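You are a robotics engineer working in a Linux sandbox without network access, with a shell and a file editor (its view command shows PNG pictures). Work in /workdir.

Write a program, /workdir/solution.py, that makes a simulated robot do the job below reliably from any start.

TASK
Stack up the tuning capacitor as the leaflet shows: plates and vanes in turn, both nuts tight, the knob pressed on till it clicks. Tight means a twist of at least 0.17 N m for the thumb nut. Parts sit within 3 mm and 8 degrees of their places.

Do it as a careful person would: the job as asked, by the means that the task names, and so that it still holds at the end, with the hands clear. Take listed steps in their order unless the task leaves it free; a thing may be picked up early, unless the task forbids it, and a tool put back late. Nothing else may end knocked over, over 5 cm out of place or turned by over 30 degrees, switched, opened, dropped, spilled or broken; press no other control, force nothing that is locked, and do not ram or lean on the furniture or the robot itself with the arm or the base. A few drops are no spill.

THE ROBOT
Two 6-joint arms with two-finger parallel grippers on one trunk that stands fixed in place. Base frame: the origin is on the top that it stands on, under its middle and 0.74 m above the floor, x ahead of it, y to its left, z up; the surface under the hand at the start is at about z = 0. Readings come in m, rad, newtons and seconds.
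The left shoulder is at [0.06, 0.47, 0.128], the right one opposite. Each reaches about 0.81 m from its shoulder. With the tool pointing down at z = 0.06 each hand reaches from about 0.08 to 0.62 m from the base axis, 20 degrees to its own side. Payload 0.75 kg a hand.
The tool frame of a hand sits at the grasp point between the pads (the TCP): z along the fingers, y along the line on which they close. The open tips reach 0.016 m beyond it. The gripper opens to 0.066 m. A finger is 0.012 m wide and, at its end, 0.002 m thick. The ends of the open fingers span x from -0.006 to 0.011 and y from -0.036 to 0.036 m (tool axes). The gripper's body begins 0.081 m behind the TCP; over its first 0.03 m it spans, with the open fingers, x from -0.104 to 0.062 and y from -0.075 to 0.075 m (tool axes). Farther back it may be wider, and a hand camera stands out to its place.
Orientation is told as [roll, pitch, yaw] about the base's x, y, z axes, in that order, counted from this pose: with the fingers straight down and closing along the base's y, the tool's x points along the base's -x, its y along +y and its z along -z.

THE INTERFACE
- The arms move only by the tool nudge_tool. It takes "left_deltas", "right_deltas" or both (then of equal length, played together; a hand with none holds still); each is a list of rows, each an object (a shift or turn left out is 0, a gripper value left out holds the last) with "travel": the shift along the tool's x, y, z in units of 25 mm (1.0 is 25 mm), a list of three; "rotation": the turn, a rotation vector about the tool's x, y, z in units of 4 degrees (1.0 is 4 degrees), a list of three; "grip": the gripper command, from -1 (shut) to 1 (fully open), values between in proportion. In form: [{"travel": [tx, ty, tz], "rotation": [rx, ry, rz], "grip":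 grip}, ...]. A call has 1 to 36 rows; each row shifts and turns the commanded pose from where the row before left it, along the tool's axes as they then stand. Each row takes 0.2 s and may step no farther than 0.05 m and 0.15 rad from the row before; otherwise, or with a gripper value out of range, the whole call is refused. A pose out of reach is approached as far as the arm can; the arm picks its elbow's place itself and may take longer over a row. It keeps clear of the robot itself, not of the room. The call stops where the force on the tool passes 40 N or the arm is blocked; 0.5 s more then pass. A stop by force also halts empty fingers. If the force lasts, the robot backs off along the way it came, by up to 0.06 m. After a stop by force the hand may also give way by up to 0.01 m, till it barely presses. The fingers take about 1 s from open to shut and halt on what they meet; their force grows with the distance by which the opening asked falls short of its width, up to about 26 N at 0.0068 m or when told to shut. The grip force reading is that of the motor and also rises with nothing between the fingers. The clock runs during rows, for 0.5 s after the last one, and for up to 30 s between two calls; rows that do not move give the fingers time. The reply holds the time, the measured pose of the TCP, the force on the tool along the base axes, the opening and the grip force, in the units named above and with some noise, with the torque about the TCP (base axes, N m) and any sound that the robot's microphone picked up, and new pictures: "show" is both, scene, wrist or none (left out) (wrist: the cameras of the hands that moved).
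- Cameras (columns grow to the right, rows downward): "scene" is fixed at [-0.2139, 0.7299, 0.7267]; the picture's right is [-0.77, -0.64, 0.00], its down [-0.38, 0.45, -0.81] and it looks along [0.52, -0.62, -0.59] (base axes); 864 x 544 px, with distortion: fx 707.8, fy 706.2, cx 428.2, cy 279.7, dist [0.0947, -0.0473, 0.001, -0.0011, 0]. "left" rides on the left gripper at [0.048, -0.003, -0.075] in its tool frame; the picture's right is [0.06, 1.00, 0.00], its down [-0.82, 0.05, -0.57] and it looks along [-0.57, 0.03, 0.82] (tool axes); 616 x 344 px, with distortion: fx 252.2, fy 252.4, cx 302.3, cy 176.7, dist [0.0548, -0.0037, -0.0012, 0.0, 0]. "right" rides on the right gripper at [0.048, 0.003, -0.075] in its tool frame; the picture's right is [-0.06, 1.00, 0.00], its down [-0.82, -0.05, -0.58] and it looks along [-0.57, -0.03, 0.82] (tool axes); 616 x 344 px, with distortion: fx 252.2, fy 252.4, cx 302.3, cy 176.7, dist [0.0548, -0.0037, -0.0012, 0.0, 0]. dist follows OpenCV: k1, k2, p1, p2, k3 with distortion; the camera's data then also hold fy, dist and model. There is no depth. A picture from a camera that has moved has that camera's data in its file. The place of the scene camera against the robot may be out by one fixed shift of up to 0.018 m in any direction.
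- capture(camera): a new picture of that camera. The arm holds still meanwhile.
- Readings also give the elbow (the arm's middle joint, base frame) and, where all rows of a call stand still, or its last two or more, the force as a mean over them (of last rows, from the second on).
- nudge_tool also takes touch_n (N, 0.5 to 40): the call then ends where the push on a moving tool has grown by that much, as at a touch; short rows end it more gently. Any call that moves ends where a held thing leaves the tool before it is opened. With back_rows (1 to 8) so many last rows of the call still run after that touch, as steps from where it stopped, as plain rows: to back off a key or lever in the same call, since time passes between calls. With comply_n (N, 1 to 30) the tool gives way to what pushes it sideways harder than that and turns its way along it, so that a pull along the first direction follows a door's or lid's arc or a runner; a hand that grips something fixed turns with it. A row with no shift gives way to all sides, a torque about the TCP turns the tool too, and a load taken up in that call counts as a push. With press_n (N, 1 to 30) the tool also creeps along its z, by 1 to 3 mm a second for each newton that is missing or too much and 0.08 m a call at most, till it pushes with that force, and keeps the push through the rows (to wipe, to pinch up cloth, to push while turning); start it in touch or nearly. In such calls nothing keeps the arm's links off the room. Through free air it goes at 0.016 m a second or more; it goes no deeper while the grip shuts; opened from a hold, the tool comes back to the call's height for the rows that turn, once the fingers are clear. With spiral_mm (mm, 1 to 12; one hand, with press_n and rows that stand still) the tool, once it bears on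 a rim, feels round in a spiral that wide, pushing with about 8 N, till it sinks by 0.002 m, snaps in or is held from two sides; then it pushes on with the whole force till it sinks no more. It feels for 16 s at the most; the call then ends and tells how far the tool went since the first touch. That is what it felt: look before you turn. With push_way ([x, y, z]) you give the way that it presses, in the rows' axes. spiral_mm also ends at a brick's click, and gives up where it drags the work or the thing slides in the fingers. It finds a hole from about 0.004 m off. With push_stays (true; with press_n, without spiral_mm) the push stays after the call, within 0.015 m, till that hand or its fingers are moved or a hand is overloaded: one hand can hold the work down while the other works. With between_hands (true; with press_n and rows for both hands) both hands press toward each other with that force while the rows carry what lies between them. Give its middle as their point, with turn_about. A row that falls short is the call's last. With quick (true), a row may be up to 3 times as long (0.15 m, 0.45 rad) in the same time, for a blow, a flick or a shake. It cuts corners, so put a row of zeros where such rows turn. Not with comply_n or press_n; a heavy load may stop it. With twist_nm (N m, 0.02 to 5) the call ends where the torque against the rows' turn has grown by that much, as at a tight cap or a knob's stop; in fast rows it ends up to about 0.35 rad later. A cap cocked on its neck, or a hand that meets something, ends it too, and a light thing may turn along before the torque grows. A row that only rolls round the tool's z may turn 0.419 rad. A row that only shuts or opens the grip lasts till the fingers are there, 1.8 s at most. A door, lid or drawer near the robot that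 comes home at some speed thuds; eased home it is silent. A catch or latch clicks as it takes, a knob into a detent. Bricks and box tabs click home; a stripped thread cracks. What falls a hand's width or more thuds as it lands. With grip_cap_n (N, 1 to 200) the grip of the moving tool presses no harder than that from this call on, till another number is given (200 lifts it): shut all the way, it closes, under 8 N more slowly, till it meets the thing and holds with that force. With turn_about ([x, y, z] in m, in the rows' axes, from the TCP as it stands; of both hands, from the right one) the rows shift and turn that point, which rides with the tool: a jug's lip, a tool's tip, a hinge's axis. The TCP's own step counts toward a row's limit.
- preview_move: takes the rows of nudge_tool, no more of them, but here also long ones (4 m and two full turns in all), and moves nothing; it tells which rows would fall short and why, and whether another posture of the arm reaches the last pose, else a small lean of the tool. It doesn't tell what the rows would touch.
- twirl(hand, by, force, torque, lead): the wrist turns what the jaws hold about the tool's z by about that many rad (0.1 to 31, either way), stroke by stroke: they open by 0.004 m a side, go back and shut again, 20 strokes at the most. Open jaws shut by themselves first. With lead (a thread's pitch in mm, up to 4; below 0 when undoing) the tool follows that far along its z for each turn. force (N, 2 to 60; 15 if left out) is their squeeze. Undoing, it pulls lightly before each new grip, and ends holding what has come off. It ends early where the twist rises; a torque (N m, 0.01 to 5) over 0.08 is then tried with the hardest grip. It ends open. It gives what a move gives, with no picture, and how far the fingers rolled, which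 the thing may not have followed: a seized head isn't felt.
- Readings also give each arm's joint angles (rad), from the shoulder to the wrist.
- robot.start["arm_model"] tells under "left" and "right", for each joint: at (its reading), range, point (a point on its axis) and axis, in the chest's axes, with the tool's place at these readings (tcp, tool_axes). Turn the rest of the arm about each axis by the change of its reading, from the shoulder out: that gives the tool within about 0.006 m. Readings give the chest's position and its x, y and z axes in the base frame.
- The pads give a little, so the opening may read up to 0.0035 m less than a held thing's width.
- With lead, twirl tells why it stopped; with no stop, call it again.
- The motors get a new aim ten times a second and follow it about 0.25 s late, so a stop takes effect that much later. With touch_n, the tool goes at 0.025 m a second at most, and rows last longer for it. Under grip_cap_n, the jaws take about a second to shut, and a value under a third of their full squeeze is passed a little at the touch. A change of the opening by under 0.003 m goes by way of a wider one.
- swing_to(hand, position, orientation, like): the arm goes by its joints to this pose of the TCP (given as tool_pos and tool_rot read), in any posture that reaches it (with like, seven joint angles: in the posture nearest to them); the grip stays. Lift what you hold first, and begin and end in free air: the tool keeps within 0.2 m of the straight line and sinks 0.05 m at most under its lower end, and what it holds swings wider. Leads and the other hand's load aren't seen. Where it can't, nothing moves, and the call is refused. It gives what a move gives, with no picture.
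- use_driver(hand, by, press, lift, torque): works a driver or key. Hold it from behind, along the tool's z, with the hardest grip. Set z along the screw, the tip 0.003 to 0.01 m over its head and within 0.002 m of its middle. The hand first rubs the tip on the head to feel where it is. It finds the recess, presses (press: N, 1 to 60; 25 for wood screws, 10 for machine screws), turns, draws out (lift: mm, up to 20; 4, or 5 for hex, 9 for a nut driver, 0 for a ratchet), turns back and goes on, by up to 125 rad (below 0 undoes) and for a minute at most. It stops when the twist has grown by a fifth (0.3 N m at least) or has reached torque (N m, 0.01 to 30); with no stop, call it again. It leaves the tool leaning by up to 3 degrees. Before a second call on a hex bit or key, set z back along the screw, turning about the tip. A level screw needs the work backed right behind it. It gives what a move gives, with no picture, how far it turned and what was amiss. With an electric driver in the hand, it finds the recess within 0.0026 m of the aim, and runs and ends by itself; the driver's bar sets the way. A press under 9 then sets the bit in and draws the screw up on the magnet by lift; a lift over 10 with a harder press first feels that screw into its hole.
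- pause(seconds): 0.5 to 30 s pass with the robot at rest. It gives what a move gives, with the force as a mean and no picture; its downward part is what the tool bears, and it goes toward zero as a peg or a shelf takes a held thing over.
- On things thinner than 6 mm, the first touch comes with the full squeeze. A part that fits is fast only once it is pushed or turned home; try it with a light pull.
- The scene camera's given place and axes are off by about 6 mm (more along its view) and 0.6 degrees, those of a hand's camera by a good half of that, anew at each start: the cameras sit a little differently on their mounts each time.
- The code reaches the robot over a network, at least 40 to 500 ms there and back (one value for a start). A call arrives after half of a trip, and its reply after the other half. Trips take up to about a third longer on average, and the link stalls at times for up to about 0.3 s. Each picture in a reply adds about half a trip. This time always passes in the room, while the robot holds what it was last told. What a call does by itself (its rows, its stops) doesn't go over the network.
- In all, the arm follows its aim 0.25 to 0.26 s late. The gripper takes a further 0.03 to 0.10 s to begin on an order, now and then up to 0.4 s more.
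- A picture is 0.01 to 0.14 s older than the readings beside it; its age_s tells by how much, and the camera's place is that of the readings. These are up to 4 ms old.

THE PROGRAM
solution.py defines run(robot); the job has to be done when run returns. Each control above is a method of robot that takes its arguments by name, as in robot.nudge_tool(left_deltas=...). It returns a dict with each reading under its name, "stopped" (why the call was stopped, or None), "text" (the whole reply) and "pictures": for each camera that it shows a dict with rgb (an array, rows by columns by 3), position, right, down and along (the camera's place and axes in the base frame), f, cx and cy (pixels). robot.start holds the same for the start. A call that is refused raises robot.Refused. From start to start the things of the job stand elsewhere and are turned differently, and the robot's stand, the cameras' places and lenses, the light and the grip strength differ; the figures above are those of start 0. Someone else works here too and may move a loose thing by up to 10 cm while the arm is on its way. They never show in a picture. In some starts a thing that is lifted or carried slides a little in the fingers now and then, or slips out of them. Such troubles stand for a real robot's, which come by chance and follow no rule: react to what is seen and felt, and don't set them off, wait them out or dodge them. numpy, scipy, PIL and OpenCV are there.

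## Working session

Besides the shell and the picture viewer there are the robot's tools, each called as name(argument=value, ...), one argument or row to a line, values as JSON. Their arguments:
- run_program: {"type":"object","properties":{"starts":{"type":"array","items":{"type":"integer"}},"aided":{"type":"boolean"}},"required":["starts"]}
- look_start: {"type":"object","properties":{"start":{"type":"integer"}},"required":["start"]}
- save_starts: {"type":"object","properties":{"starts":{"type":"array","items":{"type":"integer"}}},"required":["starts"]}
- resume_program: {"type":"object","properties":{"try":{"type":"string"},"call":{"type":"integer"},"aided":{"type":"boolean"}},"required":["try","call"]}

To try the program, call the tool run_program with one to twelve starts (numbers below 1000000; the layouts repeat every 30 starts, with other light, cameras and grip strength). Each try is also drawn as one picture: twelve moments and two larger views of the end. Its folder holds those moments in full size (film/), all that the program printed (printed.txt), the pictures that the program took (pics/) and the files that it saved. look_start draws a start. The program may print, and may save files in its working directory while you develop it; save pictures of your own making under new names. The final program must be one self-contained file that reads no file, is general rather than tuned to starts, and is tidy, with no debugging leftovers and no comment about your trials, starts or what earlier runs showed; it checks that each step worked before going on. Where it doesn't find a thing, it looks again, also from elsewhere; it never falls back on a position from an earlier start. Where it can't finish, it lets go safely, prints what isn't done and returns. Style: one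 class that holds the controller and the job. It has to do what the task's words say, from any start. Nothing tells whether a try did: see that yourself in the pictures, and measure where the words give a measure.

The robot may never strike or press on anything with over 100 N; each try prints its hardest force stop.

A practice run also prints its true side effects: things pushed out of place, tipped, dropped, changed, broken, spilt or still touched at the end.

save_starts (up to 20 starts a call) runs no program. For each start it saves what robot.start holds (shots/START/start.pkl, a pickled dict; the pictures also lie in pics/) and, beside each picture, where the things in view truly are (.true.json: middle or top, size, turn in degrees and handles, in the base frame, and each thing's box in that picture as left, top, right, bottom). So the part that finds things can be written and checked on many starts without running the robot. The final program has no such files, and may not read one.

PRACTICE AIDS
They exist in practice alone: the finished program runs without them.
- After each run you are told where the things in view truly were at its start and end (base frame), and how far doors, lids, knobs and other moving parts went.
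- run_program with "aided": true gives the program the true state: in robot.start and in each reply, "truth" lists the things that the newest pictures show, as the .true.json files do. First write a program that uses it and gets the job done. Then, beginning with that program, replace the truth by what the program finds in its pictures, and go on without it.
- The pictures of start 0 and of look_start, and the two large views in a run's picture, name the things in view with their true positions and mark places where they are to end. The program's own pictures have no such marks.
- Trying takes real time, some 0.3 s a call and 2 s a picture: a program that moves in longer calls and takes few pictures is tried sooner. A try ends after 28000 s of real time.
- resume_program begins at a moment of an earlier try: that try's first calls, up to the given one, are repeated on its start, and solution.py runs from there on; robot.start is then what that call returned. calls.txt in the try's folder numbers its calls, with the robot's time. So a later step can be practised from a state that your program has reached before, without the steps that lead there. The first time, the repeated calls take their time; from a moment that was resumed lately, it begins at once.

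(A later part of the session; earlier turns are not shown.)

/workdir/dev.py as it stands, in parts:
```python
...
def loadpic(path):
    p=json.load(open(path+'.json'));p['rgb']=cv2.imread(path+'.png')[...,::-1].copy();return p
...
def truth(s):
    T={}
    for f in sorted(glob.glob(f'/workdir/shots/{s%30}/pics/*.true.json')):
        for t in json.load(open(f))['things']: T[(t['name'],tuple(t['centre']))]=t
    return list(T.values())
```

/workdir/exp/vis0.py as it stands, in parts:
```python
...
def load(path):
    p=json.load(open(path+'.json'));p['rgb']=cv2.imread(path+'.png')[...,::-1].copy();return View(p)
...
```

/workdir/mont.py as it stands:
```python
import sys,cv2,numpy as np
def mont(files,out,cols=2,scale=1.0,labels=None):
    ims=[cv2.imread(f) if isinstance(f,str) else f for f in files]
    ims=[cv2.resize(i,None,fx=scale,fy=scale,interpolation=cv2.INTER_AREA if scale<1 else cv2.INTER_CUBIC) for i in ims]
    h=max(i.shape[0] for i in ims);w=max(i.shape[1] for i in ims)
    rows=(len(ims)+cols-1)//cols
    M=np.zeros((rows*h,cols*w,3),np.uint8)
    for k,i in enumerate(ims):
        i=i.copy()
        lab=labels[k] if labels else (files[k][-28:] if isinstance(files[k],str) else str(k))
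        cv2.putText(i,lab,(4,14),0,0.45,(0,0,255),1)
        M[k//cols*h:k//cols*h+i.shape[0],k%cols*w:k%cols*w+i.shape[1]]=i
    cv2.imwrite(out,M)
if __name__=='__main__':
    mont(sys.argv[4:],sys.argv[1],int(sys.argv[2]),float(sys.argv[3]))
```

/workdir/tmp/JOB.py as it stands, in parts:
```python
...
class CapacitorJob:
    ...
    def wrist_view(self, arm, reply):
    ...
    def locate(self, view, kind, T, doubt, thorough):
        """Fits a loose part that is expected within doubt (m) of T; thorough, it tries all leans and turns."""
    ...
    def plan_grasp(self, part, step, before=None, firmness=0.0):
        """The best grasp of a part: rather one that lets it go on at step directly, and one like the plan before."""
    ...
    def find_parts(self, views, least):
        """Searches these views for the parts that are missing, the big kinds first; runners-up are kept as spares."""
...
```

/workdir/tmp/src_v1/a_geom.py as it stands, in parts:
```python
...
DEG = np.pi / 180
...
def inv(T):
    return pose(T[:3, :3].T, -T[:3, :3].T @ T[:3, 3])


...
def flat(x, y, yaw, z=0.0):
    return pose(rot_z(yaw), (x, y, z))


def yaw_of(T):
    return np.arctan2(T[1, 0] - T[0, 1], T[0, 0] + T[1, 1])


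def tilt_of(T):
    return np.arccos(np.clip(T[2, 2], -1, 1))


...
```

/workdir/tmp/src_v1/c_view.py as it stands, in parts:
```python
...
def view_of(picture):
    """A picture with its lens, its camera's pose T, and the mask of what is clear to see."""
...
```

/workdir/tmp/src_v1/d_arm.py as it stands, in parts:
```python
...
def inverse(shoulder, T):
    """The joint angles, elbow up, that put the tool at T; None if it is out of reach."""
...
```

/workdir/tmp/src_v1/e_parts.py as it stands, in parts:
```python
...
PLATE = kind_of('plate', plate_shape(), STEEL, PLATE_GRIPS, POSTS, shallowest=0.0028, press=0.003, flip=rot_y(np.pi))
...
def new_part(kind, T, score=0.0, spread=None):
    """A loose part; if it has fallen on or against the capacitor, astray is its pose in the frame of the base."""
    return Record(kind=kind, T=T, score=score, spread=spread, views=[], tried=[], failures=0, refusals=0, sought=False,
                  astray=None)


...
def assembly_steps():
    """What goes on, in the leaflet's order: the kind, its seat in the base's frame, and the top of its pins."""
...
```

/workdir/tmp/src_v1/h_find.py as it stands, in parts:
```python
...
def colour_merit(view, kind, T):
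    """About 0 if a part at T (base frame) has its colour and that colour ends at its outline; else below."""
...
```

View /workdir/tmp/m1.png

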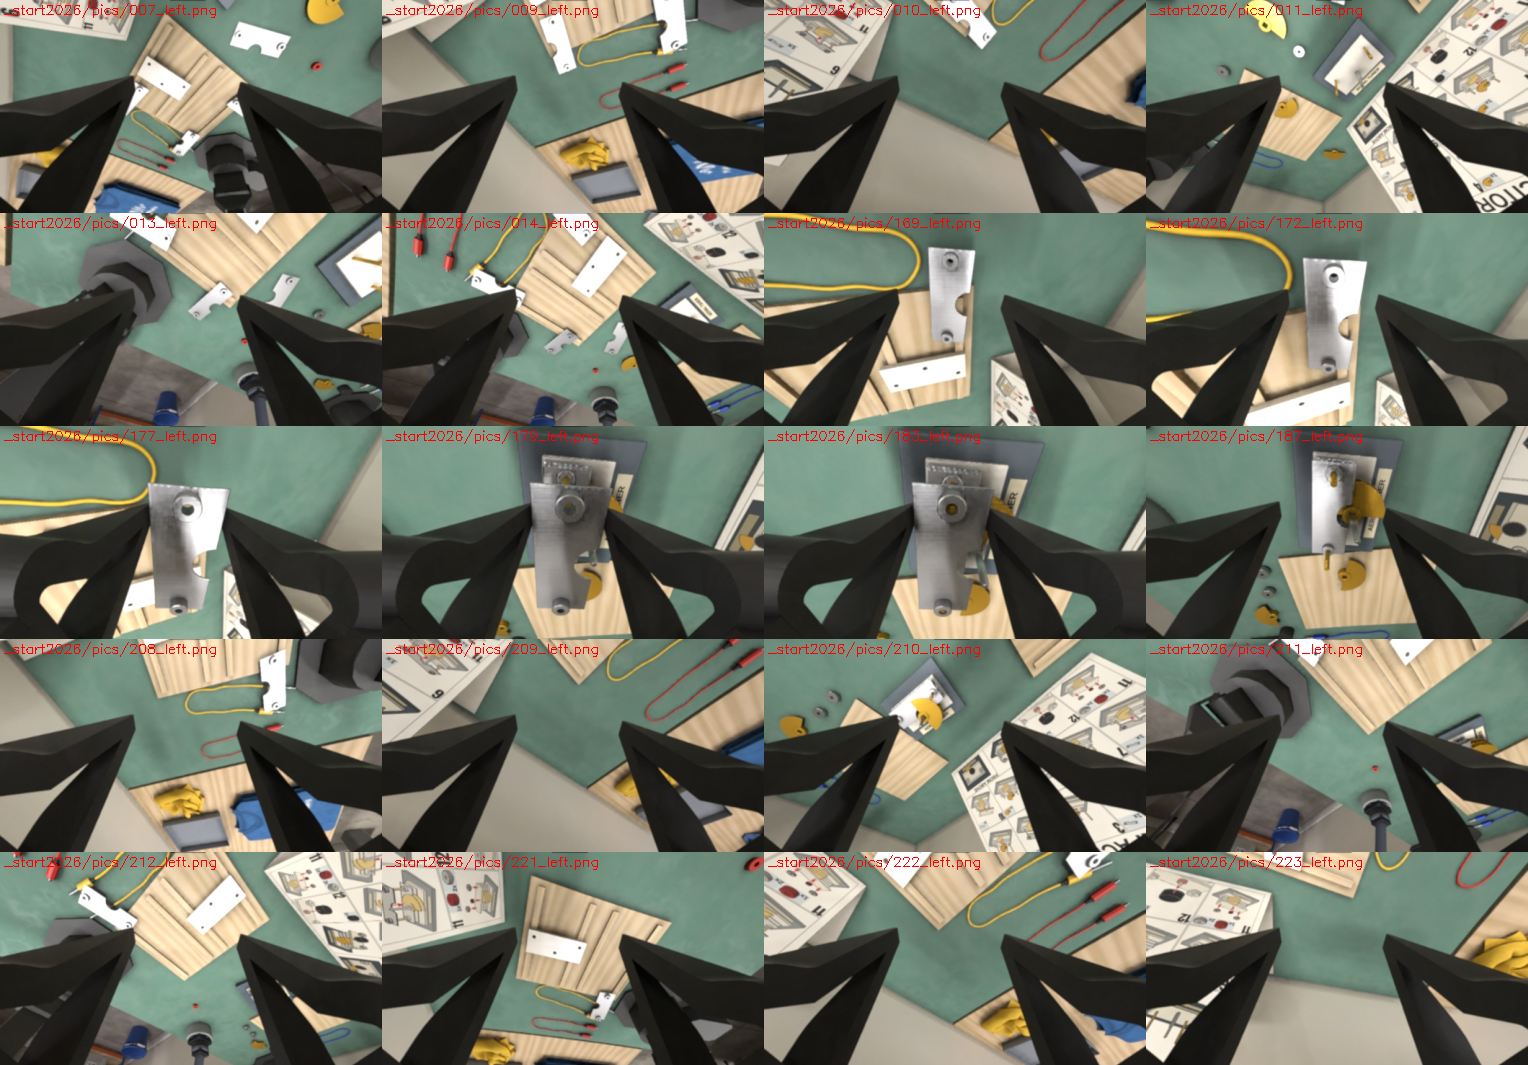

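```bash
cd /workdir && cat src/m_motion.py src/d_arm.py
```

```text
# ---------------------------------------------------------------- the controller and the job

OPEN, ASTRIDE = 0.066, 0.042
MEETING_PLACES = list(itertools.product((0.24, 0.32, 0.4), (-0.14, 0, 0.14), (0.17, 0.23, 0.3)))
SLIP_LEVER = 0.0048  # the twist that surely gets through to a nut, per newton of grip


class CapacitorJob:
    def __init__(self, robot):
        self.robot = robot
        self.arms = [self.new_arm('left', (-1, 1, 1, -1, 1, -1)), self.new_arm('right', (1, 1, 1, 1, 1, 1))]
        self.reply, self.sounds = None, ''
        self.note(robot.start)
        self.sightings, self.marks = [], []
        self.base, self.base_fresh, self.base_placed = None, False, None
        self.leaflet = None
        self.back_wall, self.side_wall, self.table_edge = 0.68, -0.6, 0.6
        self.mat = np.zeros(GRID.shape[:2], bool)
        self.parts, self.spares, self.lost, self.stack = [], [], [], []
        self.searches, self.fallen = itertools.cycle(SEARCHES), False
        self.log = []  #dbg

    def new_arm(self, hand, signs):
        start = self.robot.start
        shoulder = np.add(start['chest position'], start['arm_model'][hand]['point'][1])
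        seat = inv(read_pose(start, hand)) @ view_of(start['pictures'][hand]).T
        q = inverse(shoulder, read_pose(start, hand))
        return Record(hand=hand, shoulder=shoulder, signs=np.array(signs), side=np.sign(shoulder[1]), seat=seat,
                      seat_score=0.0, errors=np.zeros(21), q=q, aim=q, aim_known=False,
                      width=0.0, strength=15.0, load=None)

    # ------------------------------------------------------------ moving

    def note(self, reply):
        self.reply = reply
        self.sounds += str(reply.get('heard') or '')
        for arm in self.arms:
            angles = np.delete(reply[arm.hand + '_joint angles'], 2) * arm.signs
            finer = inverse(arm.shoulder, read_pose(reply, arm.hand))
            arm.q = finer if finer is not None and np.abs(finer - angles).max() < 0.02 else angles
            arm.width = reply[arm.hand + '_grip_width']
            arm.strength = max(arm.strength, reply[arm.hand + '_grasp_force'])
        if reply['stopped']: self.say('STOPPED', reply['stopped'])  #dbg
        return reply

    def swing(self, arm, q):
        """Swings to the joint angles q, which also makes the commanded pose known again."""
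        aim = q - DROOP * weight_torques(q)
        T = forward(arm.shoulder, aim)
        try:
            self.note(self.robot.swing_to(hand=arm.hand, position=T[:3, 3].tolist(),
                                          orientation=Rotation.from_matrix(T[:3, :3] @ DOWN).as_euler('xyz').tolist(),
                                          like=np.insert(aim * arm.signs, 2, 0).tolist()))
        except self.robot.Refused:
            self.say('SWING REFUSED')  #dbg
            return
        arm.aim_known = not self.reply['stopped']
        arm.aim = aim if arm.aim_known else arm.q

    def play(self, arm, rows, aim, grip, **options):
        """Runs rows that bring the motors' aim to these joint angles; tells whether the arm went unhindered."""
        if grip is not None:
            rows[0] = {**rows[0], 'grip': float(np.clip(2 * grip / OPEN - 1, -1, 1))}
        for first in range(0, len(rows), 36):
            chosen = options if first + 36 >= len(rows) else {k: v for k, v in options.items() if k != 'show'}
            self.note(self.robot.nudge_tool(**{arm.hand + '_deltas': rows[first:first + 36]}, **chosen))
            if self.reply['stopped'] or 'out of reach' in self.reply['text']:
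                if not self.reply['stopped']: self.say('SHORT', [line for line in self.reply['text'].split('\n') if 'out of reach' in line])  #dbg
                arm.aim, arm.aim_known = arm.q, False
                if arm.load is not None and 'left the tool' in (self.reply['stopped'] or ''):
                    self.give_up_load(arm)
                return False
        arm.aim, arm.aim_known = (arm.q, False) if 'press_n' in options else (aim, arm.aim_known)
        return True

    def send(self, arm, aims, stride=0.04, still=1, grip=None, **options):
        """Leads the motors' aim through these joint angles."""
        path = [arm.aim]
        for aim in aims:
            path += joint_steps(arm.shoulder, path[-1], aim, stride, min(0.135, 5 * stride))
        path += path[-1:] * still
        return self.play(arm, rows_between([forward(arm.shoulder, q) for q in path]), path[-1], grip, **options)

    def roll(self, arm, to, grip=None, step=0.4, **options):
        """Sets the grip, if given, and then rolls the hand about its fingers to this angle of the last joint."""
        count = int(abs(to - arm.aim[5]) / step) + 1
        rows = [{'travel': [0, 0, 0]}] * (grip is not None)
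        rows += [{'rotation': [0, 0, float(to - arm.aim[5]) / count / (4 * DEG)]}] * count
        return self.play(arm, rows, np.r_[arm.aim[:5], to], grip, **options)

    def move(self, arm, readings, **options):
        """Goes through these joint readings, aiming beyond each for the joints' sag and friction."""
        aims, before = [], arm.q
        for q in readings:
            aims.append(q - DROOP * weight_torques(q) + LAG * np.clip((q - before) / 0.002, -1, 1))
            before = q
        return self.send(arm, aims, **options)

    def slide(self, arm, start, end, step=0.01, **options):
        """Moves the tool along the straight line between two poses, as far as that is in reach."""
        count = int(np.ceil(norm(end[:3, 3] - start[:3, 3]) / step + 1e-9))
        readings = [readings_for(arm, between(start, end, share)) for share in np.arange(1, count + 1) / count]
        return self.move(arm, [q for q in readings if q is not None] or [arm.q], **options)

    def retreat(self, arm, end, **options):
        return self.slide(arm, true_tool(arm, arm.q), end, **options)

    def settle(self, arm, q, points, tolerance):
        """Comes down onto the readings q again and again till the tool's points lie within tolerance in x and y."""
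        wanted = apply(true_tool(arm, q), points)
        aim = q - DROOP * weight_torques(q) + LAG
        for attempt in range(12):
            back = aim - LAG - (0.012, 0.025, 0.02, 0.025, 0.025, 0.025)
            if not self.send(arm, [back, back, aim], stride=0.012):
                return False
            miss = apply(true_tool(arm, arm.q), points) - wanted
            if np.linalg.norm(miss[:, :2], axis=1).max() < tolerance * (1 + 0.08 * attempt) and abs(miss[0, 2]) < 0.004:
                break
            aim = aim + (q - arm.q) / (attempt + 1.3)
        self.say('settle', attempt + 1, miss.ravel() * 1e3)  #dbg
        return True

    def can_follow(self, arm, readings):
        """Whether the controller, which keeps clear of the robot's own body, would go through these readings."""
        rows = rows_between([forward(arm.shoulder, q) for q in (arm.aim, *readings)])
        return 'fall short' not in self.robot.preview_move(**{arm.hand + '_deltas': rows})['text']

    def set_grip(self, arm, width):
        return self.send(arm, [], still=2, grip=width)

    # ------------------------------------------------------------ keeping clear

    def beyond_room(self, points, with_base=True):
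        """How far each point is from the walls, the leaflet, the mast and the capacitor."""
        gaps = [self.back_wall - points[:, 0], points[:, 1] - self.side_wall,
                beyond_column(points, (0, 0), 0.04, 2.0), beyond_column(points, (0, 0), 0.056, 0.075)]
        if self.leaflet is not None:
            gaps.append(beyond_leaflet(points, self.leaflet))
        if with_base and self.base is not None:
            gaps.append(beyond_base(points, self.base))
        return np.min(gaps, 0)

    def clearance(self, arm, q, width=OPEN, load=None, with_base=True):
        """The least gap between the arm, with its load, and what it must not touch; the wrist always minds the base."""
        T = true_tool(arm, q)
        hand = hand_spheres(width)
        if load is not None:
            carried = apply(load.T, load.kind.points[::12])
            hand = np.vstack([hand, np.c_[carried, np.full(len(carried), 0.003)]])
        centres, radii = apply(T, hand[:, :3]), hand[:, 3]
        links = link_spheres(arm, q)
        room = self.beyond_room(centres, with_base)
        room[12:16] = self.beyond_room(centres[12:16])
        own = np.minimum.reduce([beyond_column(centres, arm.shoulder, 0.102, 0.077),
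                                 beyond_column(apply(forward(arm.shoulder, q), hand[:, :3]), arm.shoulder, 0.11, 0.083),
                                 beyond_column(centres, arm.shoulder, 0.055, 0.15),
                                 beyond_rod(centres, arm.shoulder, links[-1, :3], 0.02)])
        return min((np.minimum(room, own) - radii).min(),
                   (self.beyond_room(links[:, :3]) - links[:, 3]).min(),
                   (centres[8:16, 2] - radii[8:16]).min() - 0.02)

    def route(self, arm, goal, wary):
        """Joint readings to pass through on the way to goal: the first of several ways that is clear enough."""
        def raised(q):
            T = true_tool(arm, q)
            rise = max(0.0, 0.165 - T[2, 3])
            above = readings_for(arm, shift(z=rise) @ T)
            return q - (0, rise / max(0.4, norm(T[:3, 3] - arm.shoulder)), 0, 0, 0, 0) if above is None else above

        def drawn_in(q, roll):
            return np.array([q[0], -0.1, 1.7, 0, 1.54, roll])

        def margin(q):
            height = true_tool(arm, q)[2, 3] - (0.05 if arm.load is None else 0.07)
            return min(self.clearance(arm, q, max(arm.width, 0.03), arm.load), height)

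        a, b = arm.q, goal
        inner = [drawn_in(a, a[5]), drawn_in(b, b[5])]
        ways = [[], [raised(a), raised(b)], [raised(a), inner[0], raised(b)], [raised(a), inner[1], raised(b)],
                inner, [raised(a), *inner, raised(b)], [raised(a), inner[0], drawn_in(b, a[5]), inner[1], raised(b)]]
        ways = ways[5:] if wary else ways
        enough = min(0.025, margin(a), margin(b)) - 0.003
        margins = []
        for way in ways:
            stops = [a, *way, b]
            margins.append(min((margin(q) for one, other in zip(stops, stops[1:])
                                for q in joint_steps(arm.shoulder, one, other, 0.025, 0.2)), default=enough))
            if margins[-1] >= enough:
                break
        if max(margins) < enough: self.say('TIGHT ROUTE', enough, margins)  #dbg
        return [*ways[int(np.argmax(margins))], b]

    def travel(self, arm, goal, **options):
        """Goes to the readings goal; if it meets something on the way, it tries once more, drawn in and high up."""
        for wary in (False, True):
            if not arm.aim_known:
                self.swing(arm, arm.q)
            if self.move(arm, self.route(arm, goal, wary), **options):
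                return True
        return False

    def rise(self, arm, height, **options):
        """Draws the hand straight up till its fingertips are at this height."""
        T = true_tool(arm, arm.q)
        if not arm.aim_known:
            self.swing(arm, arm.q)
        return self.slide(arm, T, shift(z=max(0.005, height + TIP - T[2, 3])) @ T, **options)

    def park(self, arm):
        home = np.array([-0.2 * arm.side, -0.3, 1.7, 0, 1.74, np.clip(arm.q[5], -1, 1)])
        if np.abs(arm.q - home).max() > 0.08:
            self.travel(arm, home, still=0)

    def make_way(self, arm):
        for other in self.arms:
            if other is not arm:
                self.park(other)


# ---------------------------------------------------------------- kinematics

UPPER_ARM, FOREARM, HAND = np.array([0.05955, 0.0, 0.3]), 0.3, 0.19975
LOWEST = np.array([-2.9, -0.75, 0.5, -2.0, 0.3, -2.93])
HIGHEST = np.array([2.9, 1.2, 2.95, 2.0, 2.15, 2.93])
DROOP = np.array([13.3, 2.7, 2.6, 16.0, 12.0, 0.0]) * 1e-3
LAG = np.array([4.7, 10.5, 7.5, 1.6, 2.2, 6.7]) * 1e-3


def forward(shoulder, q):
    upper = rot_z(q[0]) @ rot_y(q[1])
    fore = upper @ rot_y(q[2])
    tool = fore @ rot_z(q[3]) @ rot_y(q[4]) @ rot_z(q[5])
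    return pose(tool, shoulder + upper @ UPPER_ARM + fore[:, 2] * FOREARM + tool[:, 2] * HAND)


def inverse(shoulder, T):
    """The joint angles, elbow up, that put the tool at T; None if it is out of reach."""
    wrist = T[:3, 3] - HAND * T[:3, 2] - shoulder
    length, bend = norm(UPPER_ARM), np.arctan2(UPPER_ARM[0], UPPER_ARM[2])
    cosine = (wrist @ wrist - length ** 2 - FOREARM ** 2) / (2 * length * FOREARM)
    if abs(cosine) > 1:
        return None
    elbow = np.arccos(cosine)
    waist = np.arctan2(wrist[1], wrist[0])
    lift = (np.arctan2(np.hypot(wrist[0], wrist[1]), wrist[2])
            - np.arctan2(FOREARM * np.sin(elbow), length + FOREARM * cosine) - bend)
    w = (rot_z(waist) @ rot_y(lift + elbow + bend)).T @ T[:3, :3]
    return np.array([waist, lift, elbow + bend, np.arctan2(w[1, 2], w[0, 2]),
                     np.arccos(np.clip(w[2, 2], -1, 1)), np.arctan2(w[2, 1], -w[2, 0])])


def weight_torques(q):
    """What the arm's own weight loads each joint with, roughly, in N m."""
    upper = rot_y(q[1])
    fore = upper @ rot_y(q[2])
    hand = fore @ rot_z(q[3]) @ rot_y(q[4])
    elbow, tip = upper @ UPPER_ARM, 0.08 * hand[:, 2]
    beyond = 0.5 * 0.15 * fore[0, 2] + 0.3 * fore[0, 2] + tip[0]
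    lever = np.array([-tip[1], tip[0], 0])
    return 9.81 * np.array([0, 1.98 * elbow[0] + beyond, beyond, lever @ fore[:, 2], lever @ hand[:, 1], 0])


def force_torques(q, force):
    """What each joint has to exert for the tool to push with this force."""
    here = forward(np.zeros(3), q)[:3, 3]
    return np.array([forward(np.zeros(3), q + step)[:3, 3] - here for step in np.eye(6) * 1e-4]) @ force / 1e-4


def stand(errors):
    return pose(turn((errors[18], errors[19], 0)), (0, 0, errors[20]))


def true_tool(arm, q, errors=None):
    """Where the tool truly is at the readings q; errors: joint offsets, sag, the camera's seat, the trunk's stand."""
    errors = arm.errors if errors is None else errors
    return stand(errors) @ forward(arm.shoulder, q + errors[:6] + errors[6:12] * weight_torques(q))


def camera_seat(arm, errors=None):
    errors = arm.errors if errors is None else errors
    return twist(errors[12:18]) @ arm.seat


def readings_for(arm, T):
    """The joint readings at which the tool truly is at T; None if it cannot get there."""
    true = inverse(arm.shoulder, inv(stand(arm.errors)) @ T)
    if true is None:
        return None
    q = true - arm.errors[:6]
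    q = q - arm.errors[6:12] * weight_torques(q)
    return q if np.all(q > LOWEST) and np.all(q < HIGHEST) else None


def read_pose(reply, hand):
    return pose(Rotation.from_euler('xyz', reply[hand + '_tool_rot']).as_matrix() @ DOWN, reply[hand + '_tool_pos'])


def rows_between(poses):
    """The rows of nudge_tool that lead through these poses."""
    steps = [twist_of(inv(a) @ b) for a, b in zip(poses, poses[1:])]
    return [{'travel': (step[:3] / 0.025).tolist(), 'rotation': (step[3:] / (4 * DEG)).tolist()} for step in steps]


def joint_steps(shoulder, a, b, stride, sweep):
    """Joint angles evenly spaced from a to b, so that the tool steps at most stride (m) and sweep (rad)."""
    probes = [forward(shoulder, q) for q in np.linspace(a, b, 9)]
    steps = np.array([twist_of(inv(one) @ other) for one, other in zip(probes, probes[1:])])
    need = 8 * max(np.linalg.norm(steps[:, :3], axis=1).max() / stride,
                   np.linalg.norm(steps[:, 3:], axis=1).max() / sweep)
    return list(np.linspace(a, b, int(np.ceil(need + 1e-9)) + 1)[1:])
```

```bash
cd /workdir && cat src/e_parts.py; ls tmp/*.py | tr '\n' ' '; cat tmp/v.py; ls runs | tr '\n' ' '
```

```text
# ---------------------------------------------------------------- the parts, their grips and their seats

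TIP = 17.3 * MM
POST_TOP, SHAFT_TOP, SQUARE_TOP, DECK, PITCH = 91.8 * MM, 102 * MM, 71 * MM, 22.8 * MM, 12 * MM


def grip_at(x, y, heading, width, tips, touch, cost=0.0, on_part=False, tilts=(0, np.pi)):
    """A grip from above (mm): the tool's x along heading, the tips at one height and the contact at another."""
    return Record(T=pose(rot_z(heading + np.pi) @ DOWN, (x * MM, y * MM, tips * MM + TIP)), width=width * MM,
                  contact=TIP - (touch - tips) * MM, cost=cost, on_part=on_part, tilts=tilts, pinch=False)


def pinch_grips(z0, z1, places):
    """Grips across a sheet between two heights (mm); each reaches in over the edge at x, y, along a heading."""
    return [Record(T=flat(x * MM, y * MM, heading, (z0 + z1) / 2 * MM)
                   @ pose(rot_y(np.pi / 2) @ rot_z(side * np.pi / 2))
                   @ shift(x=-0.003, z=0.013 - TIP), width=(z1 - z0) * MM, contact=TIP - 0.007, cost=3.0, on_part=True,
                   tilts=(0.6, 2.5), pinch=True)
            for x, y, heading in places for side in (-1, 1)]


def kind_of(name, shape, colour, grips, holes=((0, 0),), **traits):
    """A kind of part: how it looks, how it is gripped, where its holes are and how it wants handling."""
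    points = shape.edges[:, :3] * MM
    middle = (points.min(0) + points.max(0)) / 2
    usual = dict(round=False, least_score=0.45, sure_score=0.45, most_lean=13 * DEG, aim_within=0.002, press=0.001,
                 plunge=0.017, started=0.004, flip=None)
    return Record(name=name, shape=shape, colour=colour, points=points, middle=middle, grips=grips,
                  radius=np.linalg.norm(points - middle, axis=1).max(),
                  holes=np.array([(x, y, 0) for x, y in holes]) * MM, **{**usual, **traits})


def round_kind(name, shape, colour, width, tips, touch, **traits):
    grips = [grip_at(0, 0, a, width, tips, touch) for a in np.arange(16) * np.pi / 8]
    return kind_of(name, shape, colour, grips, round=True, aim_within=0.0012, **traits)


def strip_grips(y, width, touch, places):
    """Grips across a plate; those from which the camera sees both holes cost least."""
    return [grip_at(side * x, y, heading, width, 0, touch, cost + 0.8 * (side * np.cos(heading) < 0))
            for x, cost in places.items() for side in (-1, 1) for heading in (0, np.pi)]


POSTS = ((-POST_X, 0), (POST_X, 0))
PITCHES = np.r_[0, np.outer((8, 18, 30, 42, 54, 66, 80, 95, 115, 130, 142, 154, 170), (-1, 1)).ravel(), 180] * DEG
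WHITE, STEEL = ((0.2, 1.2), (0.12, 0.3), (-0.24, -0.04)), ((-0.45, 1.2), (0.13, 0.29), (-0.28, -0.06))
BRASS, BLACK = ((-0.5, 1.2), (0.15, 0.62), (0.22, 1.4)), ((-2.2, -0.45), (0.1, 0.36), (-0.24, 0.0))
RED, MIRRORING = ((-1.3, 0.3), (0.6, 1.6), (-0.25, 0.25)), ((-0.65, 1.2), (0.14, 0.28), (-0.28, 0.01))
BASE = kind_of('base', base_shape(), WHITE, [])
BOSS_GRIPS = [grip_at(side * POST_X, 0, a, 16, 5.5, 9, 2 + 0.8 * abs(np.cos(a)), True, (0, 2.0))
              for side in (-1, 1) for a in np.arange(8) * np.pi / 4]
BLADE_GRIPS = [grip_at(14 * np.cos(a), 14 * np.sin(a), a + side * np.pi / 2, 51.9, 3.5, 9.3, abs(a) / 2)
               for a in np.arange(-60, 61, 15) * DEG for side in (-1, 1)]
PLATE_GRIPS = (strip_grips(-0.45, 44.3, 3.7, {36: 0, 27: 0.3, 45: 0.6}) + BOSS_GRIPS
               + pinch_grips(3.2, 4.3, [(x, 21.7, -np.pi / 2) for x in (0, -12, 12, -24, 24)]
                             + [(x, -22.6, np.pi / 2) for x in (-27, 27)]))
END_PLATE_GRIPS = (strip_grips(-13, 54, 4, {26: 0, 18: 0.3, 8: 0.8, 36: 3})
                   + pinch_grips(0, 8, [(x, *edge) for x in (0, -24, 24)
                                        for edge in ((14, -np.pi / 2), (-40, np.pi / 2))]))
HUB_GRIPS = [grip_at(0, 0, a, 23.8, -1, 3, 3 * abs(np.sin(a)), True, (2.2, np.pi)) for a in np.arange(12) * np.pi / 6]
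VANE_RIM = [(40 * np.cos(a), 40 * np.sin(a), a + np.pi) for a in (0, -0.6, 0.6, -1.2, 1.2)] + [(0, -27, 0), (0, 27, 0)]
VANE_GRIPS = BLADE_GRIPS + HUB_GRIPS + pinch_grips(8.6, 10, VANE_RIM)
PLATE = kind_of('plate', plate_shape(), STEEL, PLATE_GRIPS, POSTS, shallowest=0.0028, press=0.003, flip=rot_y(np.pi))
END_PLATE = kind_of('end plate', end_plate_shape(), WHITE, END_PLATE_GRIPS, POSTS, shallowest=0.005,
                    plunge=0.027, started=0.0135)
VANE = kind_of('vane', vane_shape(), BRASS, VANE_GRIPS, shallowest=0.008, flip=turn((np.pi, 0, 0)))
COLLAR = round_kind('collar', round_shape(8.65, 0.5, 10, 3.27), RED, 17.7, 2, 6, shallowest=0.007, sure_score=0.6)
NUT = round_kind('thumb nut', nut_shape(), MIRRORING, 24.8, 3, 8, shallowest=0.009, sure_score=0.6, most_lean=5 * DEG,
                 plunge=0.014, started=0.003)
KNOB = round_kind('knob', round_shape(18.6, 0.5, 20, 0), BLACK, 37.4, 6, 13, shallowest=0.014,
                  most_lean=6 * DEG, started=0.002)


def new_part(kind, T, score=0.0, spread=None):
    """A loose part; if it has fallen on or against the capacitor, astray is its pose in the frame of the base."""
    return Record(kind=kind, T=T, score=score, spread=spread, views=[], tried=[], failures=0, refusals=0, sought=False,
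                  astray=None)


def lowest_point(part):
    return apply(part.T, part.kind.points)[:, 2].min()


def overturned(load):
    """Whether a flat part sits in the hand so far the wrong way up that it cannot be laid down the right way."""
    return load.kind.flip is not None and load.T[2, 2] > 0.33


def fingertips(width):
    return np.array([(x, side * width / 2, TIP) for x in (-0.0025, 0.008) for side in (-1, 1)])


def assembly_steps():
    """What goes on, in the leaflet's order: the kind, its seat in the base's frame, and the top of its pins."""
    posts, shaft = (0, POST_Y * MM), (0, SHAFT_Y * MM)
    steps = []
    for level in range(4):
        steps.append(Record(kind=PLATE, seat=shift(*posts, DECK + level * PITCH), mouth=POST_TOP))
        steps.append(Record(kind=VANE, seat=shift(*shaft, DECK + level * PITCH), mouth=SHAFT_TOP))
    top = DECK + 4 * PITCH
    steps.append(Record(kind=END_PLATE, seat=shift(*posts, top), mouth=SHAFT_TOP))
    steps.append(Record(kind=COLLAR, seat=shift(*shaft, top + 8 * MM), mouth=SHAFT_TOP))
    for side in (-1, 1):
        steps.append(Record(kind=NUT, seat=shift(side * POST_X * MM, POST_Y * MM, top + 8 * MM), mouth=POST_TOP))
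    steps.append(Record(kind=KNOB, seat=shift(*shaft, top + 18 * MM), mouth=SHAFT_TOP))
    return steps


def stacked_shape(steps):
    """The base, hidden in part by what has been put on it."""
    def grown(inside, x, y):
        return lambda u, v: inside(u - x, v - y) + 0.6

    shape = base_shape()
    for step in steps:
        x, y, z = step.seat[:3, 3] / MM
        shape.slabs += [(z0 + z, z1 + z, grown(inside, x, y)) for z0, z1, inside in step.kind.shape.slabs]
        shape.rods += [(u + x, v + y, r + 0.6, z0 + z, z1 + z, 0) for u, v, r, z0, z1, _ in step.kind.shape.rods]
    return shape


def pin_points():
    """Points along the axes of the posts and the shaft, in the base's frame."""
    pins = ((-POST_X, POST_Y, POST_TOP), (POST_X, POST_Y, POST_TOP), (0, SHAFT_Y, SHAFT_TOP))
    return np.vstack([np.linspace((x * MM, y * MM, DECK), (x * MM, y * MM, top - 2 * MM), 16) for x, y, top in pins])


PINS = pin_points()


# ---------------------------------------------------------------- the robot's own bulk

def hand_gap(T, width, points):
    """How near the fingers and the body of a hand at T come to these points."""
    x, y, z = (apply(inv(T), points) / MM).T
    y = np.abs(y) - width / 2 / MM
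    levels = (-81, -52, -38, 17.3)
    finger = np.maximum.reduce([np.interp(z, levels, (-22, -28, -22.5, -2.5)) - x,
                                x - np.interp(z, levels, (22, 26, 29, 8)),
                                y - np.interp(z, levels, (29, 29, 27, 2)), -y, z - 17.3])
    rail = np.maximum.reduce([np.abs(x) - 26, np.abs(y + width / 2 / MM) - 75, z + 78])
    camera = np.sqrt((x - 50) ** 2 + (y + width / 2 / MM) ** 2 + (z + 80) ** 2) - 14
    return np.minimum.reduce([finger, rail, camera]).min() * MM


def hand_spheres(width):
    """Centres and radii in the tool frame: eight for the fingers, four for rail and camera, four for the wrist."""
    w = width / 2 / MM
    fingers = [(x, side * (w + y), z, r) for side in (-1, 1)
               for x, y, z, r in ((3, 1, 12, 7), (3, 7, -12, 16), (-9, 14, -48, 21), (11, 14, -43, 20))]
    body = [(0, -52, -94, 30), (0, 0, -94, 30), (0, 52, -94, 30), (50, 0, -80, 14), (-83, 0, -122, 32),
            (0, 0, -135, 34), (0, 0, -170, 36), (0, 0, -200, 38)]
    return np.array(fingers + body) * MM


def link_spheres(arm, q):
    """Centres and radii of the forearm, the elbow and the upper arm's corner, in the base frame."""
    q = q + arm.errors[:6]
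    upper = rot_z(q[0]) @ rot_y(q[1])
    elbow, along = arm.shoulder + upper @ UPPER_ARM, (upper @ rot_y(q[2]))[:, 2]
    return np.array([(*(elbow + s * along), 0.04) for s in (0, 0.08, 0.16, 0.24)]
                    + [(*(arm.shoulder + 0.3 * upper[:, 2]), 0.05)])


def outside(*depths):
    """Distance from a body, given the distances beyond each of its bounding faces."""
    depths = np.array(depths)
    return np.linalg.norm(np.maximum(depths, 0), axis=0) + np.minimum(depths.max(0), 0)


def beyond_column(points, centre, radius, height):
    return outside(np.hypot(*(points[:, :2] - centre[:2]).T) - radius, points[:, 2] - height)


def beyond_rod(points, a, b, radius):
    share = np.clip((points - a) @ (b - a) / ((b - a) @ (b - a)), 0, 1)
    return np.linalg.norm(points - a - share[:, None] * (b - a), axis=1) - radius


LEAFLET_HALF, LEAFLET_DEPTH, LEAFLET_HEIGHT = 0.21, 0.0965, 0.265


def beyond_leaflet(points, T):
    depth, side, z = np.abs(apply(inv(T), points)).T
    face = (depth * LEAFLET_HEIGHT + (z - LEAFLET_HEIGHT) * LEAFLET_DEPTH) / np.hypot(LEAFLET_HEIGHT, LEAFLET_DEPTH)
    return outside(side - LEAFLET_HALF, face, z - LEAFLET_HEIGHT)


def beyond_base(points, T):
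    local = apply(inv(T), points)
    x, y, z = local.T
    return np.minimum.reduce([outside(np.abs(x) - 0.079, np.abs(y) - 0.061, z - DECK),
                              outside(np.abs(x) - 0.061, np.abs(y + 0.007) - 0.046, z - 0.093),
                              beyond_column(local, (0, SHAFT_Y * MM), 0.019, 0.112)])


def same_way(plan, arm, T):
    """Whether a grasp by this arm at T is approached as the planned one is."""
    return arm is plan.arm and norm(turn_of(inv(plan.T) @ T)) < 0.3


def overlap(a, b):
    """Whether two parts would lie in the same place."""
    apart = norm((apply(a.T, a.kind.middle) - apply(b.T, b.kind.middle))[:2])
    breadth = max(np.ptp(part.kind.points[:, :2], axis=0).min() for part in (a, b))
    return apart < max(breadth / 2 + 0.004, 0.024 * (a.kind is b.kind))
tmp/JOB.py tmp/c1.py tmp/c2.py tmp/c3.py tmp/c4.py tmp/c5.py tmp/c6.py tmp/c7.py tmp/c8.py tmp/cov.py tmp/ed1.py tmp/ed100.py tmp/ed101.py tmp/ed102.py tmp/ed103.py tmp/ed104.py tmp/ed105.py tmp/ed2.py tmp/ed3.py tmp/ed4.py tmp/ed5.py tmp/ed6.py tmp/ed90.py tmp/ed91.py tmp/ed92.py tmp/ed93.py tmp/ed94.py tmp/ed95.py tmp/ed96.py tmp/ed97.py tmp/ed98.py tmp/ed99.py tmp/ends.py tmp/final_v1.py tmp/n1.py tmp/self.py tmp/sets.py tmp/solution_run029.py tmp/t1.py tmp/t10.py tmp/t11.py tmp/t12.py tmp/t13.py tmp/t14.py tmp/t15.py tmp/t2.py tmp/t20.py tmp/t21.py tmp/t22.py tmp/t23.py tmp/t24.py tmp/t25.py tmp/t26.py tmp/t27.py tmp/t28.py tmp/t29.py tmp/t3.py tmp/t30.py tmp/t31.py tmp/t32.py tmp/t33.py tmp/t34.py tmp/t35.py tmp/t36.py tmp/t37.py tmp/t38.py tmp/t4.py tmp/t5.py tmp/t6.py tmp/t7.py tmp/t8.py tmp/t9.py tmp/v.py exec(open('dev.py').read())
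def crop(f,c,r=45,sc=3):
    im=cv2.imread(f+'.png');im=cv2.copyMakeBorder(im,r,r,r,r,0);x,y=map(int,c);return cv2.resize(im[y:y+2*r,x:x+2*r],None,fx=sc,fy=sc,interpolation=cv2.INTER_CUBIC)
def pic(L,i): return list(L[i]['files'].values())[0]
def jobof(L):
    j=CapacitorJob.__new__(CapacitorJob);j.say=lambda *a:None;j.stack=[];j.parts=[];j.spares=[];j.lost=[];j.log=[];j.base=None
    j.arms=[Record(hand=h,shoulder=np.array([.06,.47*s,.128]),side=s,errors=np.zeros(21),load=None,seat=inv(read_pose(L[0],h))@load(L[0]['files'][h]).T) for h,s in(('left',1),('right',-1))]
    return j
def viewat(j,L,i,errors=None):
    r=L[i];h=list(r['files'])[0];a=j.arms[h=='right'];a.errors=(errors or r['state']['errors'])[h];k=i
    while h+'_tool_pos' not in L[k]: k-=1
    a.q=inverse(a.shoulder,read_pose(L[k],h));a.width=L[k][h+'_grip_width'];j.base=r['state']['base']
    return j.wrist_view(a,{'pictures':{h:loadpic(r['files'][h])}})
def nearest(v,r,name):
    T=[t for t in r['truth'] if t['name']==name]
    return min(T,key=lambda t:norm(t['centre']-v.T[:3,3])) if T else None
def joint(V,Ts,make,par,free,sig,reaches=(3,2,2,1.5,1.5,1.5)):
    par=dict(par);Ts=list(Ts);T0=list(Ts)
    for reach in reaches:
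        S=make(par);Sk=[make({**par,k:par[k]+.01}) for k in free];H=np.eye(len(free))*1.;g=np.zeros(len(free));R=[]
        for i,v in enumerate(V):
            Ts[i]=T=fit_shape(v,S,Ts[i],sig,(reach,),prior=T0[i]).T;eye=inv(T)[:3,3]
            P,tg,seen=outline(S,eye);pl=apply(T,P);uv=project(v,pl);seen&=shows(v,uv);al=project(v,pl+tg@T[:3,:3].T*1e-4)-uv;al/=np.linalg.norm(al,axis=1)[:,None]+1e-9
            P,uv,n=P[seen],uv[seen],np.c_[al[seen,1],-al[seen,0]];off,st=find_edges(v,uv,n,np.ceil(reach),.6*reach)
            J=((np.array([project(v,apply(T@twist(d),P)) for d in np.eye(6)*1e-5])-uv)*n).sum(2).T/1e-5
            K=((np.array([project(v,apply(T,outline(s,eye)[0][seen])) for s in Sk])-uv)*n).sum(2).T/.01
            w=np.minimum(st/15,1)/(1+(off/(.35*reach))**2)**2/.25;A=np.linalg.inv(J.T@(w[:,None]*J)+np.diag(1/np.square(sig)));B=K.T@(w[:,None]*J)
            pr=J.T@(w*off)-twist_of(inv(T0[i])@T)/np.square(sig)
            H+=K.T@(w[:,None]*K)-B@A@B.T;g+=K.T@(w*off)-B@A@pr;R.append(off[st>0])
        x=np.linalg.solve(H,g)*1.3
        for k,d in zip(free,x): par[k]+=d
    sd=np.sqrt(np.diag(np.linalg.inv(H)))
    print(' '.join(f'{k}={par[k]:.2f}({s:.2f})' for k,s in zip(free,sd)),'mad',np.median(np.abs(np.concatenate(R))).round(3))
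    return par,Ts
003_start3 004_start1 005_start3 006_start12 006_start20 006_start22 007_start9 008_start29 009_start29 010_start29 011_start20 012_start20 012_start22 012_start27 012_start9 013_start9 014_start9 015_start9 016_start9 017_start9 018_start9 019_start9 020_start9 021_start9 022_start0 022_start10 022_start18 022_start5 023_start0 023_start18 023_start22 023_start27 024_start1 024_start11 024_start14 024_start2 024_start24 024_start28 024_start3 024_start7 025_start11 025_start15 025_start18 025_start19 025_start22 025_start28 025_start3 025_start7 026_start11 026_start14 026_start18 026_start20 026_start23 026_start24 026_start28 026_start9 027_start1 027_start10 027_start2 027_start20 027_start4 027_start5 027_start6 027_start8 028_start42 028_start43 028_start46 028_start47 028_start51 028_start55 028_start56 028_start59 029_start122 029_start130 029_start131 029_start133 029_start137 029_start140 029_start148 029_start149 030_start200 030_start201 030_start204 030_start206 030_start213 030_start215 030_start227 030_start229 031_start302 031_start305 031_start309 031_start314 031_start321 031_start328 032_start332 032_start335 032_start339 032_start343 032_start344 032_start351 032_start358 032_start359 033_start339 034_start302 035_start1020 035_start1023 035_start1027 035_start1032 035_start1034 035_start1038 035_start1041 035_start1044 036_start2011 036_start2014 036_start2015 036_start2016 036_start2018 036_start2019 036_start2025 037_start2026 037_start2029 037_start2032 037_start2033 037_start2035 037_start2036 037_start2037 
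```

```bash
cd /workdir && cat > tmp/t40.py <<'E'
exec(open('tmp/v.py').read())
S=pickle.load(open('shots/16/start.pkl','rb'))
class R: start=S; tag=''
CapacitorJob.say=lambda s,*a: print(*a)
j=CapacitorJob(R)
for t in truth(16): print(t['name'],t['centre'],t.get('yaw'),t.get('tilt'),t.get('size'))
P='runs/037_start2026/pics/'
def vw(n,h='left'):
    a=j.arms[h=='right'];p=loadpic(P+f'{n:03d}_{h}');v=view_of(p)
    a.q=inverse(a.shoulder,v.T@inv(a.seat));a.width=.066
    return j.wrist_view(a,{'pictures':{h:p}})
j.base=flat(.299,0,(79+90)*DEG);j.leaflet=flat(.588,.091,0)
for n in (9,14,208,212,221):
    v=vw(n)
    for yaw in (3,93,183,273):
        T=flat(.21,.49,yaw*DEG,.012)
        f=j.locate(v,PLATE,T,.03,True)
        if f is not None and f.score>.5:
            print(n,yaw,f.score,colour_merit(v,PLATE,f.T),f.T[:3,3],tilt_of(f.T)/DEG,yaw_of(f.T)/DEG,f.T[:3,2])
E
python tmp/t40.py | grep -v ^locate; sed -n '/def open_table/,/^$/p' src/q_base.py
```

```text
capacitor base [0.391, 0.051, 0.051] 83.0 0 [0.16, 0.124, 0.102]
notched plate [0.243, 0.141, 0.006] -162.0 0 [0.116, 0.045, 0.012]
notched plate [0.21, 0.491, 0.019] 93.0 1 [0.116, 0.045, 0.012]
notched plate [0.142, 0.282, 0.015] -8.0 10 [0.116, 0.045, 0.012]
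notched plate [0.423, 0.431, 0.019] 80.0 15 [0.116, 0.045, 0.012]
ceramic end plate [0.374, 0.324, 0.02] 178.0 0 [0.12, 0.054, 0.008]
brass vane [0.531, -0.246, 0.006] -66.0 0 [0.052, 0.08, 0.012]
brass vane [0.193, 0.039, 0.006] 84.0 0 [0.052, 0.08, 0.012]
brass vane [0.308, -0.142, 0.015] -15.0 0 [0.052, 0.08, 0.012]
brass vane [0.101, -0.264, 0.006] -172.0 0 [0.052, 0.08, 0.012]
red collar [0.096, 0.112, 0.005] 68.0 0 [0.018, 0.018, 0.01]
thumb nut [0.269, 0.016, 0.007] -143.0 0 [0.025, 0.025, 0.013]
thumb nut [0.142, -0.122, 0.007] 25.0 0 [0.025, 0.025, 0.013]
fluted black knob [0.126, -0.345, 0.01] 85.0 0 [0.038, 0.038, 0.02]
vane board [0.32, -0.21, 0.005] -90.0 0 [0.24, 0.28, 0.009]
blue test lead [0.319, -0.41, 0.003] None None None
9 93 0.8501579643770103 -0.018733355332959542 [0.1999 0.4831 0.015 ] 5.5975556792581225 94.13650303745837 [0.0779 0.0587 0.9952]
9 273 0.5902739910118514 -0.019435169939113442 [0.2024 0.4808 0.0182] 2.9398602199572914 -86.37949216025079 [0.0436 0.027  0.9987]
14 93 0.7724749432945883 0.019914410239791243 [0.1996 0.4832 0.0182] 5.602400614791813 94.24974676594245 [0.0819 0.0532 0.9952]
14 273 0.6645649456858437 0.020069690622771218 [0.2023 0.4828 0.0215] 5.974323781622987 -85.04482633930547 [0.0655 0.0809 0.9946]
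208 93 0.7563541664999935 -0.006005067696626537 [0.2008 0.4799 0.0159] 6.005152626227025 94.77996075772323 [0.0948 0.0443 0.9945]
208 273 0.5756606100640206 -0.007365706336335362 [0.2033 0.4788 0.0194] 4.797486326517188 -84.72903929760416 [0.0568 0.0614 0.9965]
212 93 0.7657865433692213 -0.022244704085155692 [0.1994 0.4798 0.018 ] 5.753388127191551 94.78837174569058 [0.0913 0.0414 0.995 ]
212 273 0.5671871409841899 -0.02249573657143579 [0.2005 0.4798 0.0185] 5.427641353655704 -85.00592592265214 [0.083  0.0454 0.9955]
221 93 0.7407449616193719 0.01925661362459921 [0.1989 0.484  0.0183] 4.667291884124208 95.02846313410683 [0.072  0.0379 0.9967]
221 273 0.5910670633105949 0.01944984897485938 [0.2003 0.4831 0.019 ] 3.8081556858071264 -84.77714582928647 [0.0542 0.0385 0.9978]
    def open_table(self, above):
        """The cells of a view from above that show the table, with none of the tall things before it."""
        coarse, eye = above.grid[1::3, 1::3], above.view.T[:3, 3]
        cells, gaps = coarse.reshape(-1, 3), []
        for height in (0.0, 0.03, 0.06, 0.1, 0.15, 0.2):
            points = cells + (eye - cells) * min(1.0, height / eye[2])
            gaps += [self.beyond_room(points, False) - 0.04 * height]
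            gaps += [beyond_column(points, arm.shoulder, 0.1, 0.03) for arm in self.arms]
        free = (np.min(gaps, 0) > 0) & (cells[:, 0] > 0.02) & (cells[:, 1] < self.table_edge)
        free = cv2.resize(free.reshape(coarse.shape[:2]).astype(np.uint8), above.clear.shape[::-1])
        return free * above.clear > 0
```

```bash
cd /workdir && cat > tmp/t41.py <<'E'
exec(open('tmp/t40.py').read().split('for n in (9')[0].replace('for t in truth(16): print','for t in []: print'))
j.back_wall=.8
part=new_part(PLATE,flat(.21,.49,93*DEG,.013),.8);j.parts=[part]
step=assembly_steps()[6]
rng=np.random.default_rng(0)
for k in range(8):
    for a in j.arms:
        a.errors[:6]=rng.normal(0,1.5*DEG,6)*(k>0);a.errors[18:20]=rng.normal(0,.012,2)*(k>0)
    t=time.time();p=j.plan_grasp(part,step);print(k,j.arms[0].errors[:6]/DEG,p and (p.width,p.T[:3,2],p.T[:3,0],p.total),time.time()-t)
for a in j.arms: a.errors[:]=0
j.parts=[]
j.find_parts([vw(n) for n in (208,209,210,211,212)],.5)
E
python tmp/t41.py | grep -v ^locate; P=runs/037_start2026/pics; python mont.py tmp/m1.png 6 0.4 $P/{225,226,227,235,236,237,239,240,242,244,246,247,248,250,251,252,260,261,262,263,264,265,274,275,276,277,278,279,280,289,290,292,293,294,295,303}_left.png
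```

```text
grasp left 22 2.0 6.89 0.0
0 [ 0. -0.  0.  0. -0.  0.] (0.016, array([ 0.,  0., -1.]), array([-0.9986, -0.0523,  0.    ]), np.float64(6.887199349181802)) 0.32210874557495117
grasp left 22 2.0 6.63 0.0
1 [-0.8164 -0.4745  0.6174  1.5638 -0.1928  2.0497] (0.016, array([ 0.,  0., -1.]), array([-0.9986, -0.0523,  0.    ]), np.float64(6.626965350935361)) 0.3094215393066406
grasp left 22 2.0 6.94 0.0
2 [-0.2388  0.8113  0.322   0.5331 -0.9807 -0.1944] (0.016, array([ 0.,  0., -1.]), array([-0.9986, -0.0523,  0.    ]), np.float64(6.9445508380244005)) 0.32114076614379883
grasp left 22 2.0 6.63 0.0
3 [ 2.7025  1.9727  0.5361 -1.8125 -0.0067  0.9847] (0.016, array([ 0.,  0., -1.]), array([-0.9986, -0.0523,  0.    ]), np.float64(6.632141319705449)) 0.299943208694458
grasp left 22 2.0 6.5 0.0
4 [ 0.4935 -0.3879  2.3752  1.9805  0.95   -3.3053] (0.016, array([ 0.,  0., -1.]), array([-0.9986, -0.0523,  0.    ]), np.float64(6.5049486363687326)) 0.29803919792175293
grasp left 22 2.63 7.7 7.999999999999981
5 [ 0.2828 -0.9498 -0.5663 -1.6367 -1.9165  0.9456] (0.016, array([-0.139 , -0.0073, -0.9903]), array([-0.9889, -0.0518,  0.1392]), np.float64(7.695049048358092)) 0.3275573253631592
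grasp left 22 2.63 7.69 7.999999999999981
6 [ 0.2415 -0.8783 -2.0118 -2.1023  0.754   1.4846] (0.016, array([-0.139 , -0.0073, -0.9903]), array([-0.9889, -0.0518,  0.1392]), np.float64(7.692793629370324)) 0.34010839462280273
grasp left 22 2.0 6.56 0.0
7 [-0.1136  0.3032  1.0413 -1.1376  2.1315  1.0891] (0.016, array([ 0.,  0., -1.]), array([-0.9986, -0.0523,  0.    ]), np.float64(6.557619707109734)) 0.2955901622772217
found end plate 5 [(np.float64(0.83), array([0.3675, 0.3127, 0.016 ]))]
found plate 5 [(np.float64(0.75), array([0.2017, 0.4802, 0.0217]))]
found vane 0 []
found knob 9 []
found thumb nut 20 [(np.float64(0.74), array([ 0.1299, -0.1248,  0.0069])), (np.float64(0.72), array([ 0.1241, -0.1778,  0.0146]))]
found collar 12 [(np.float64(0.79), array([0.0826, 0.0973, 0.0061]))]
```

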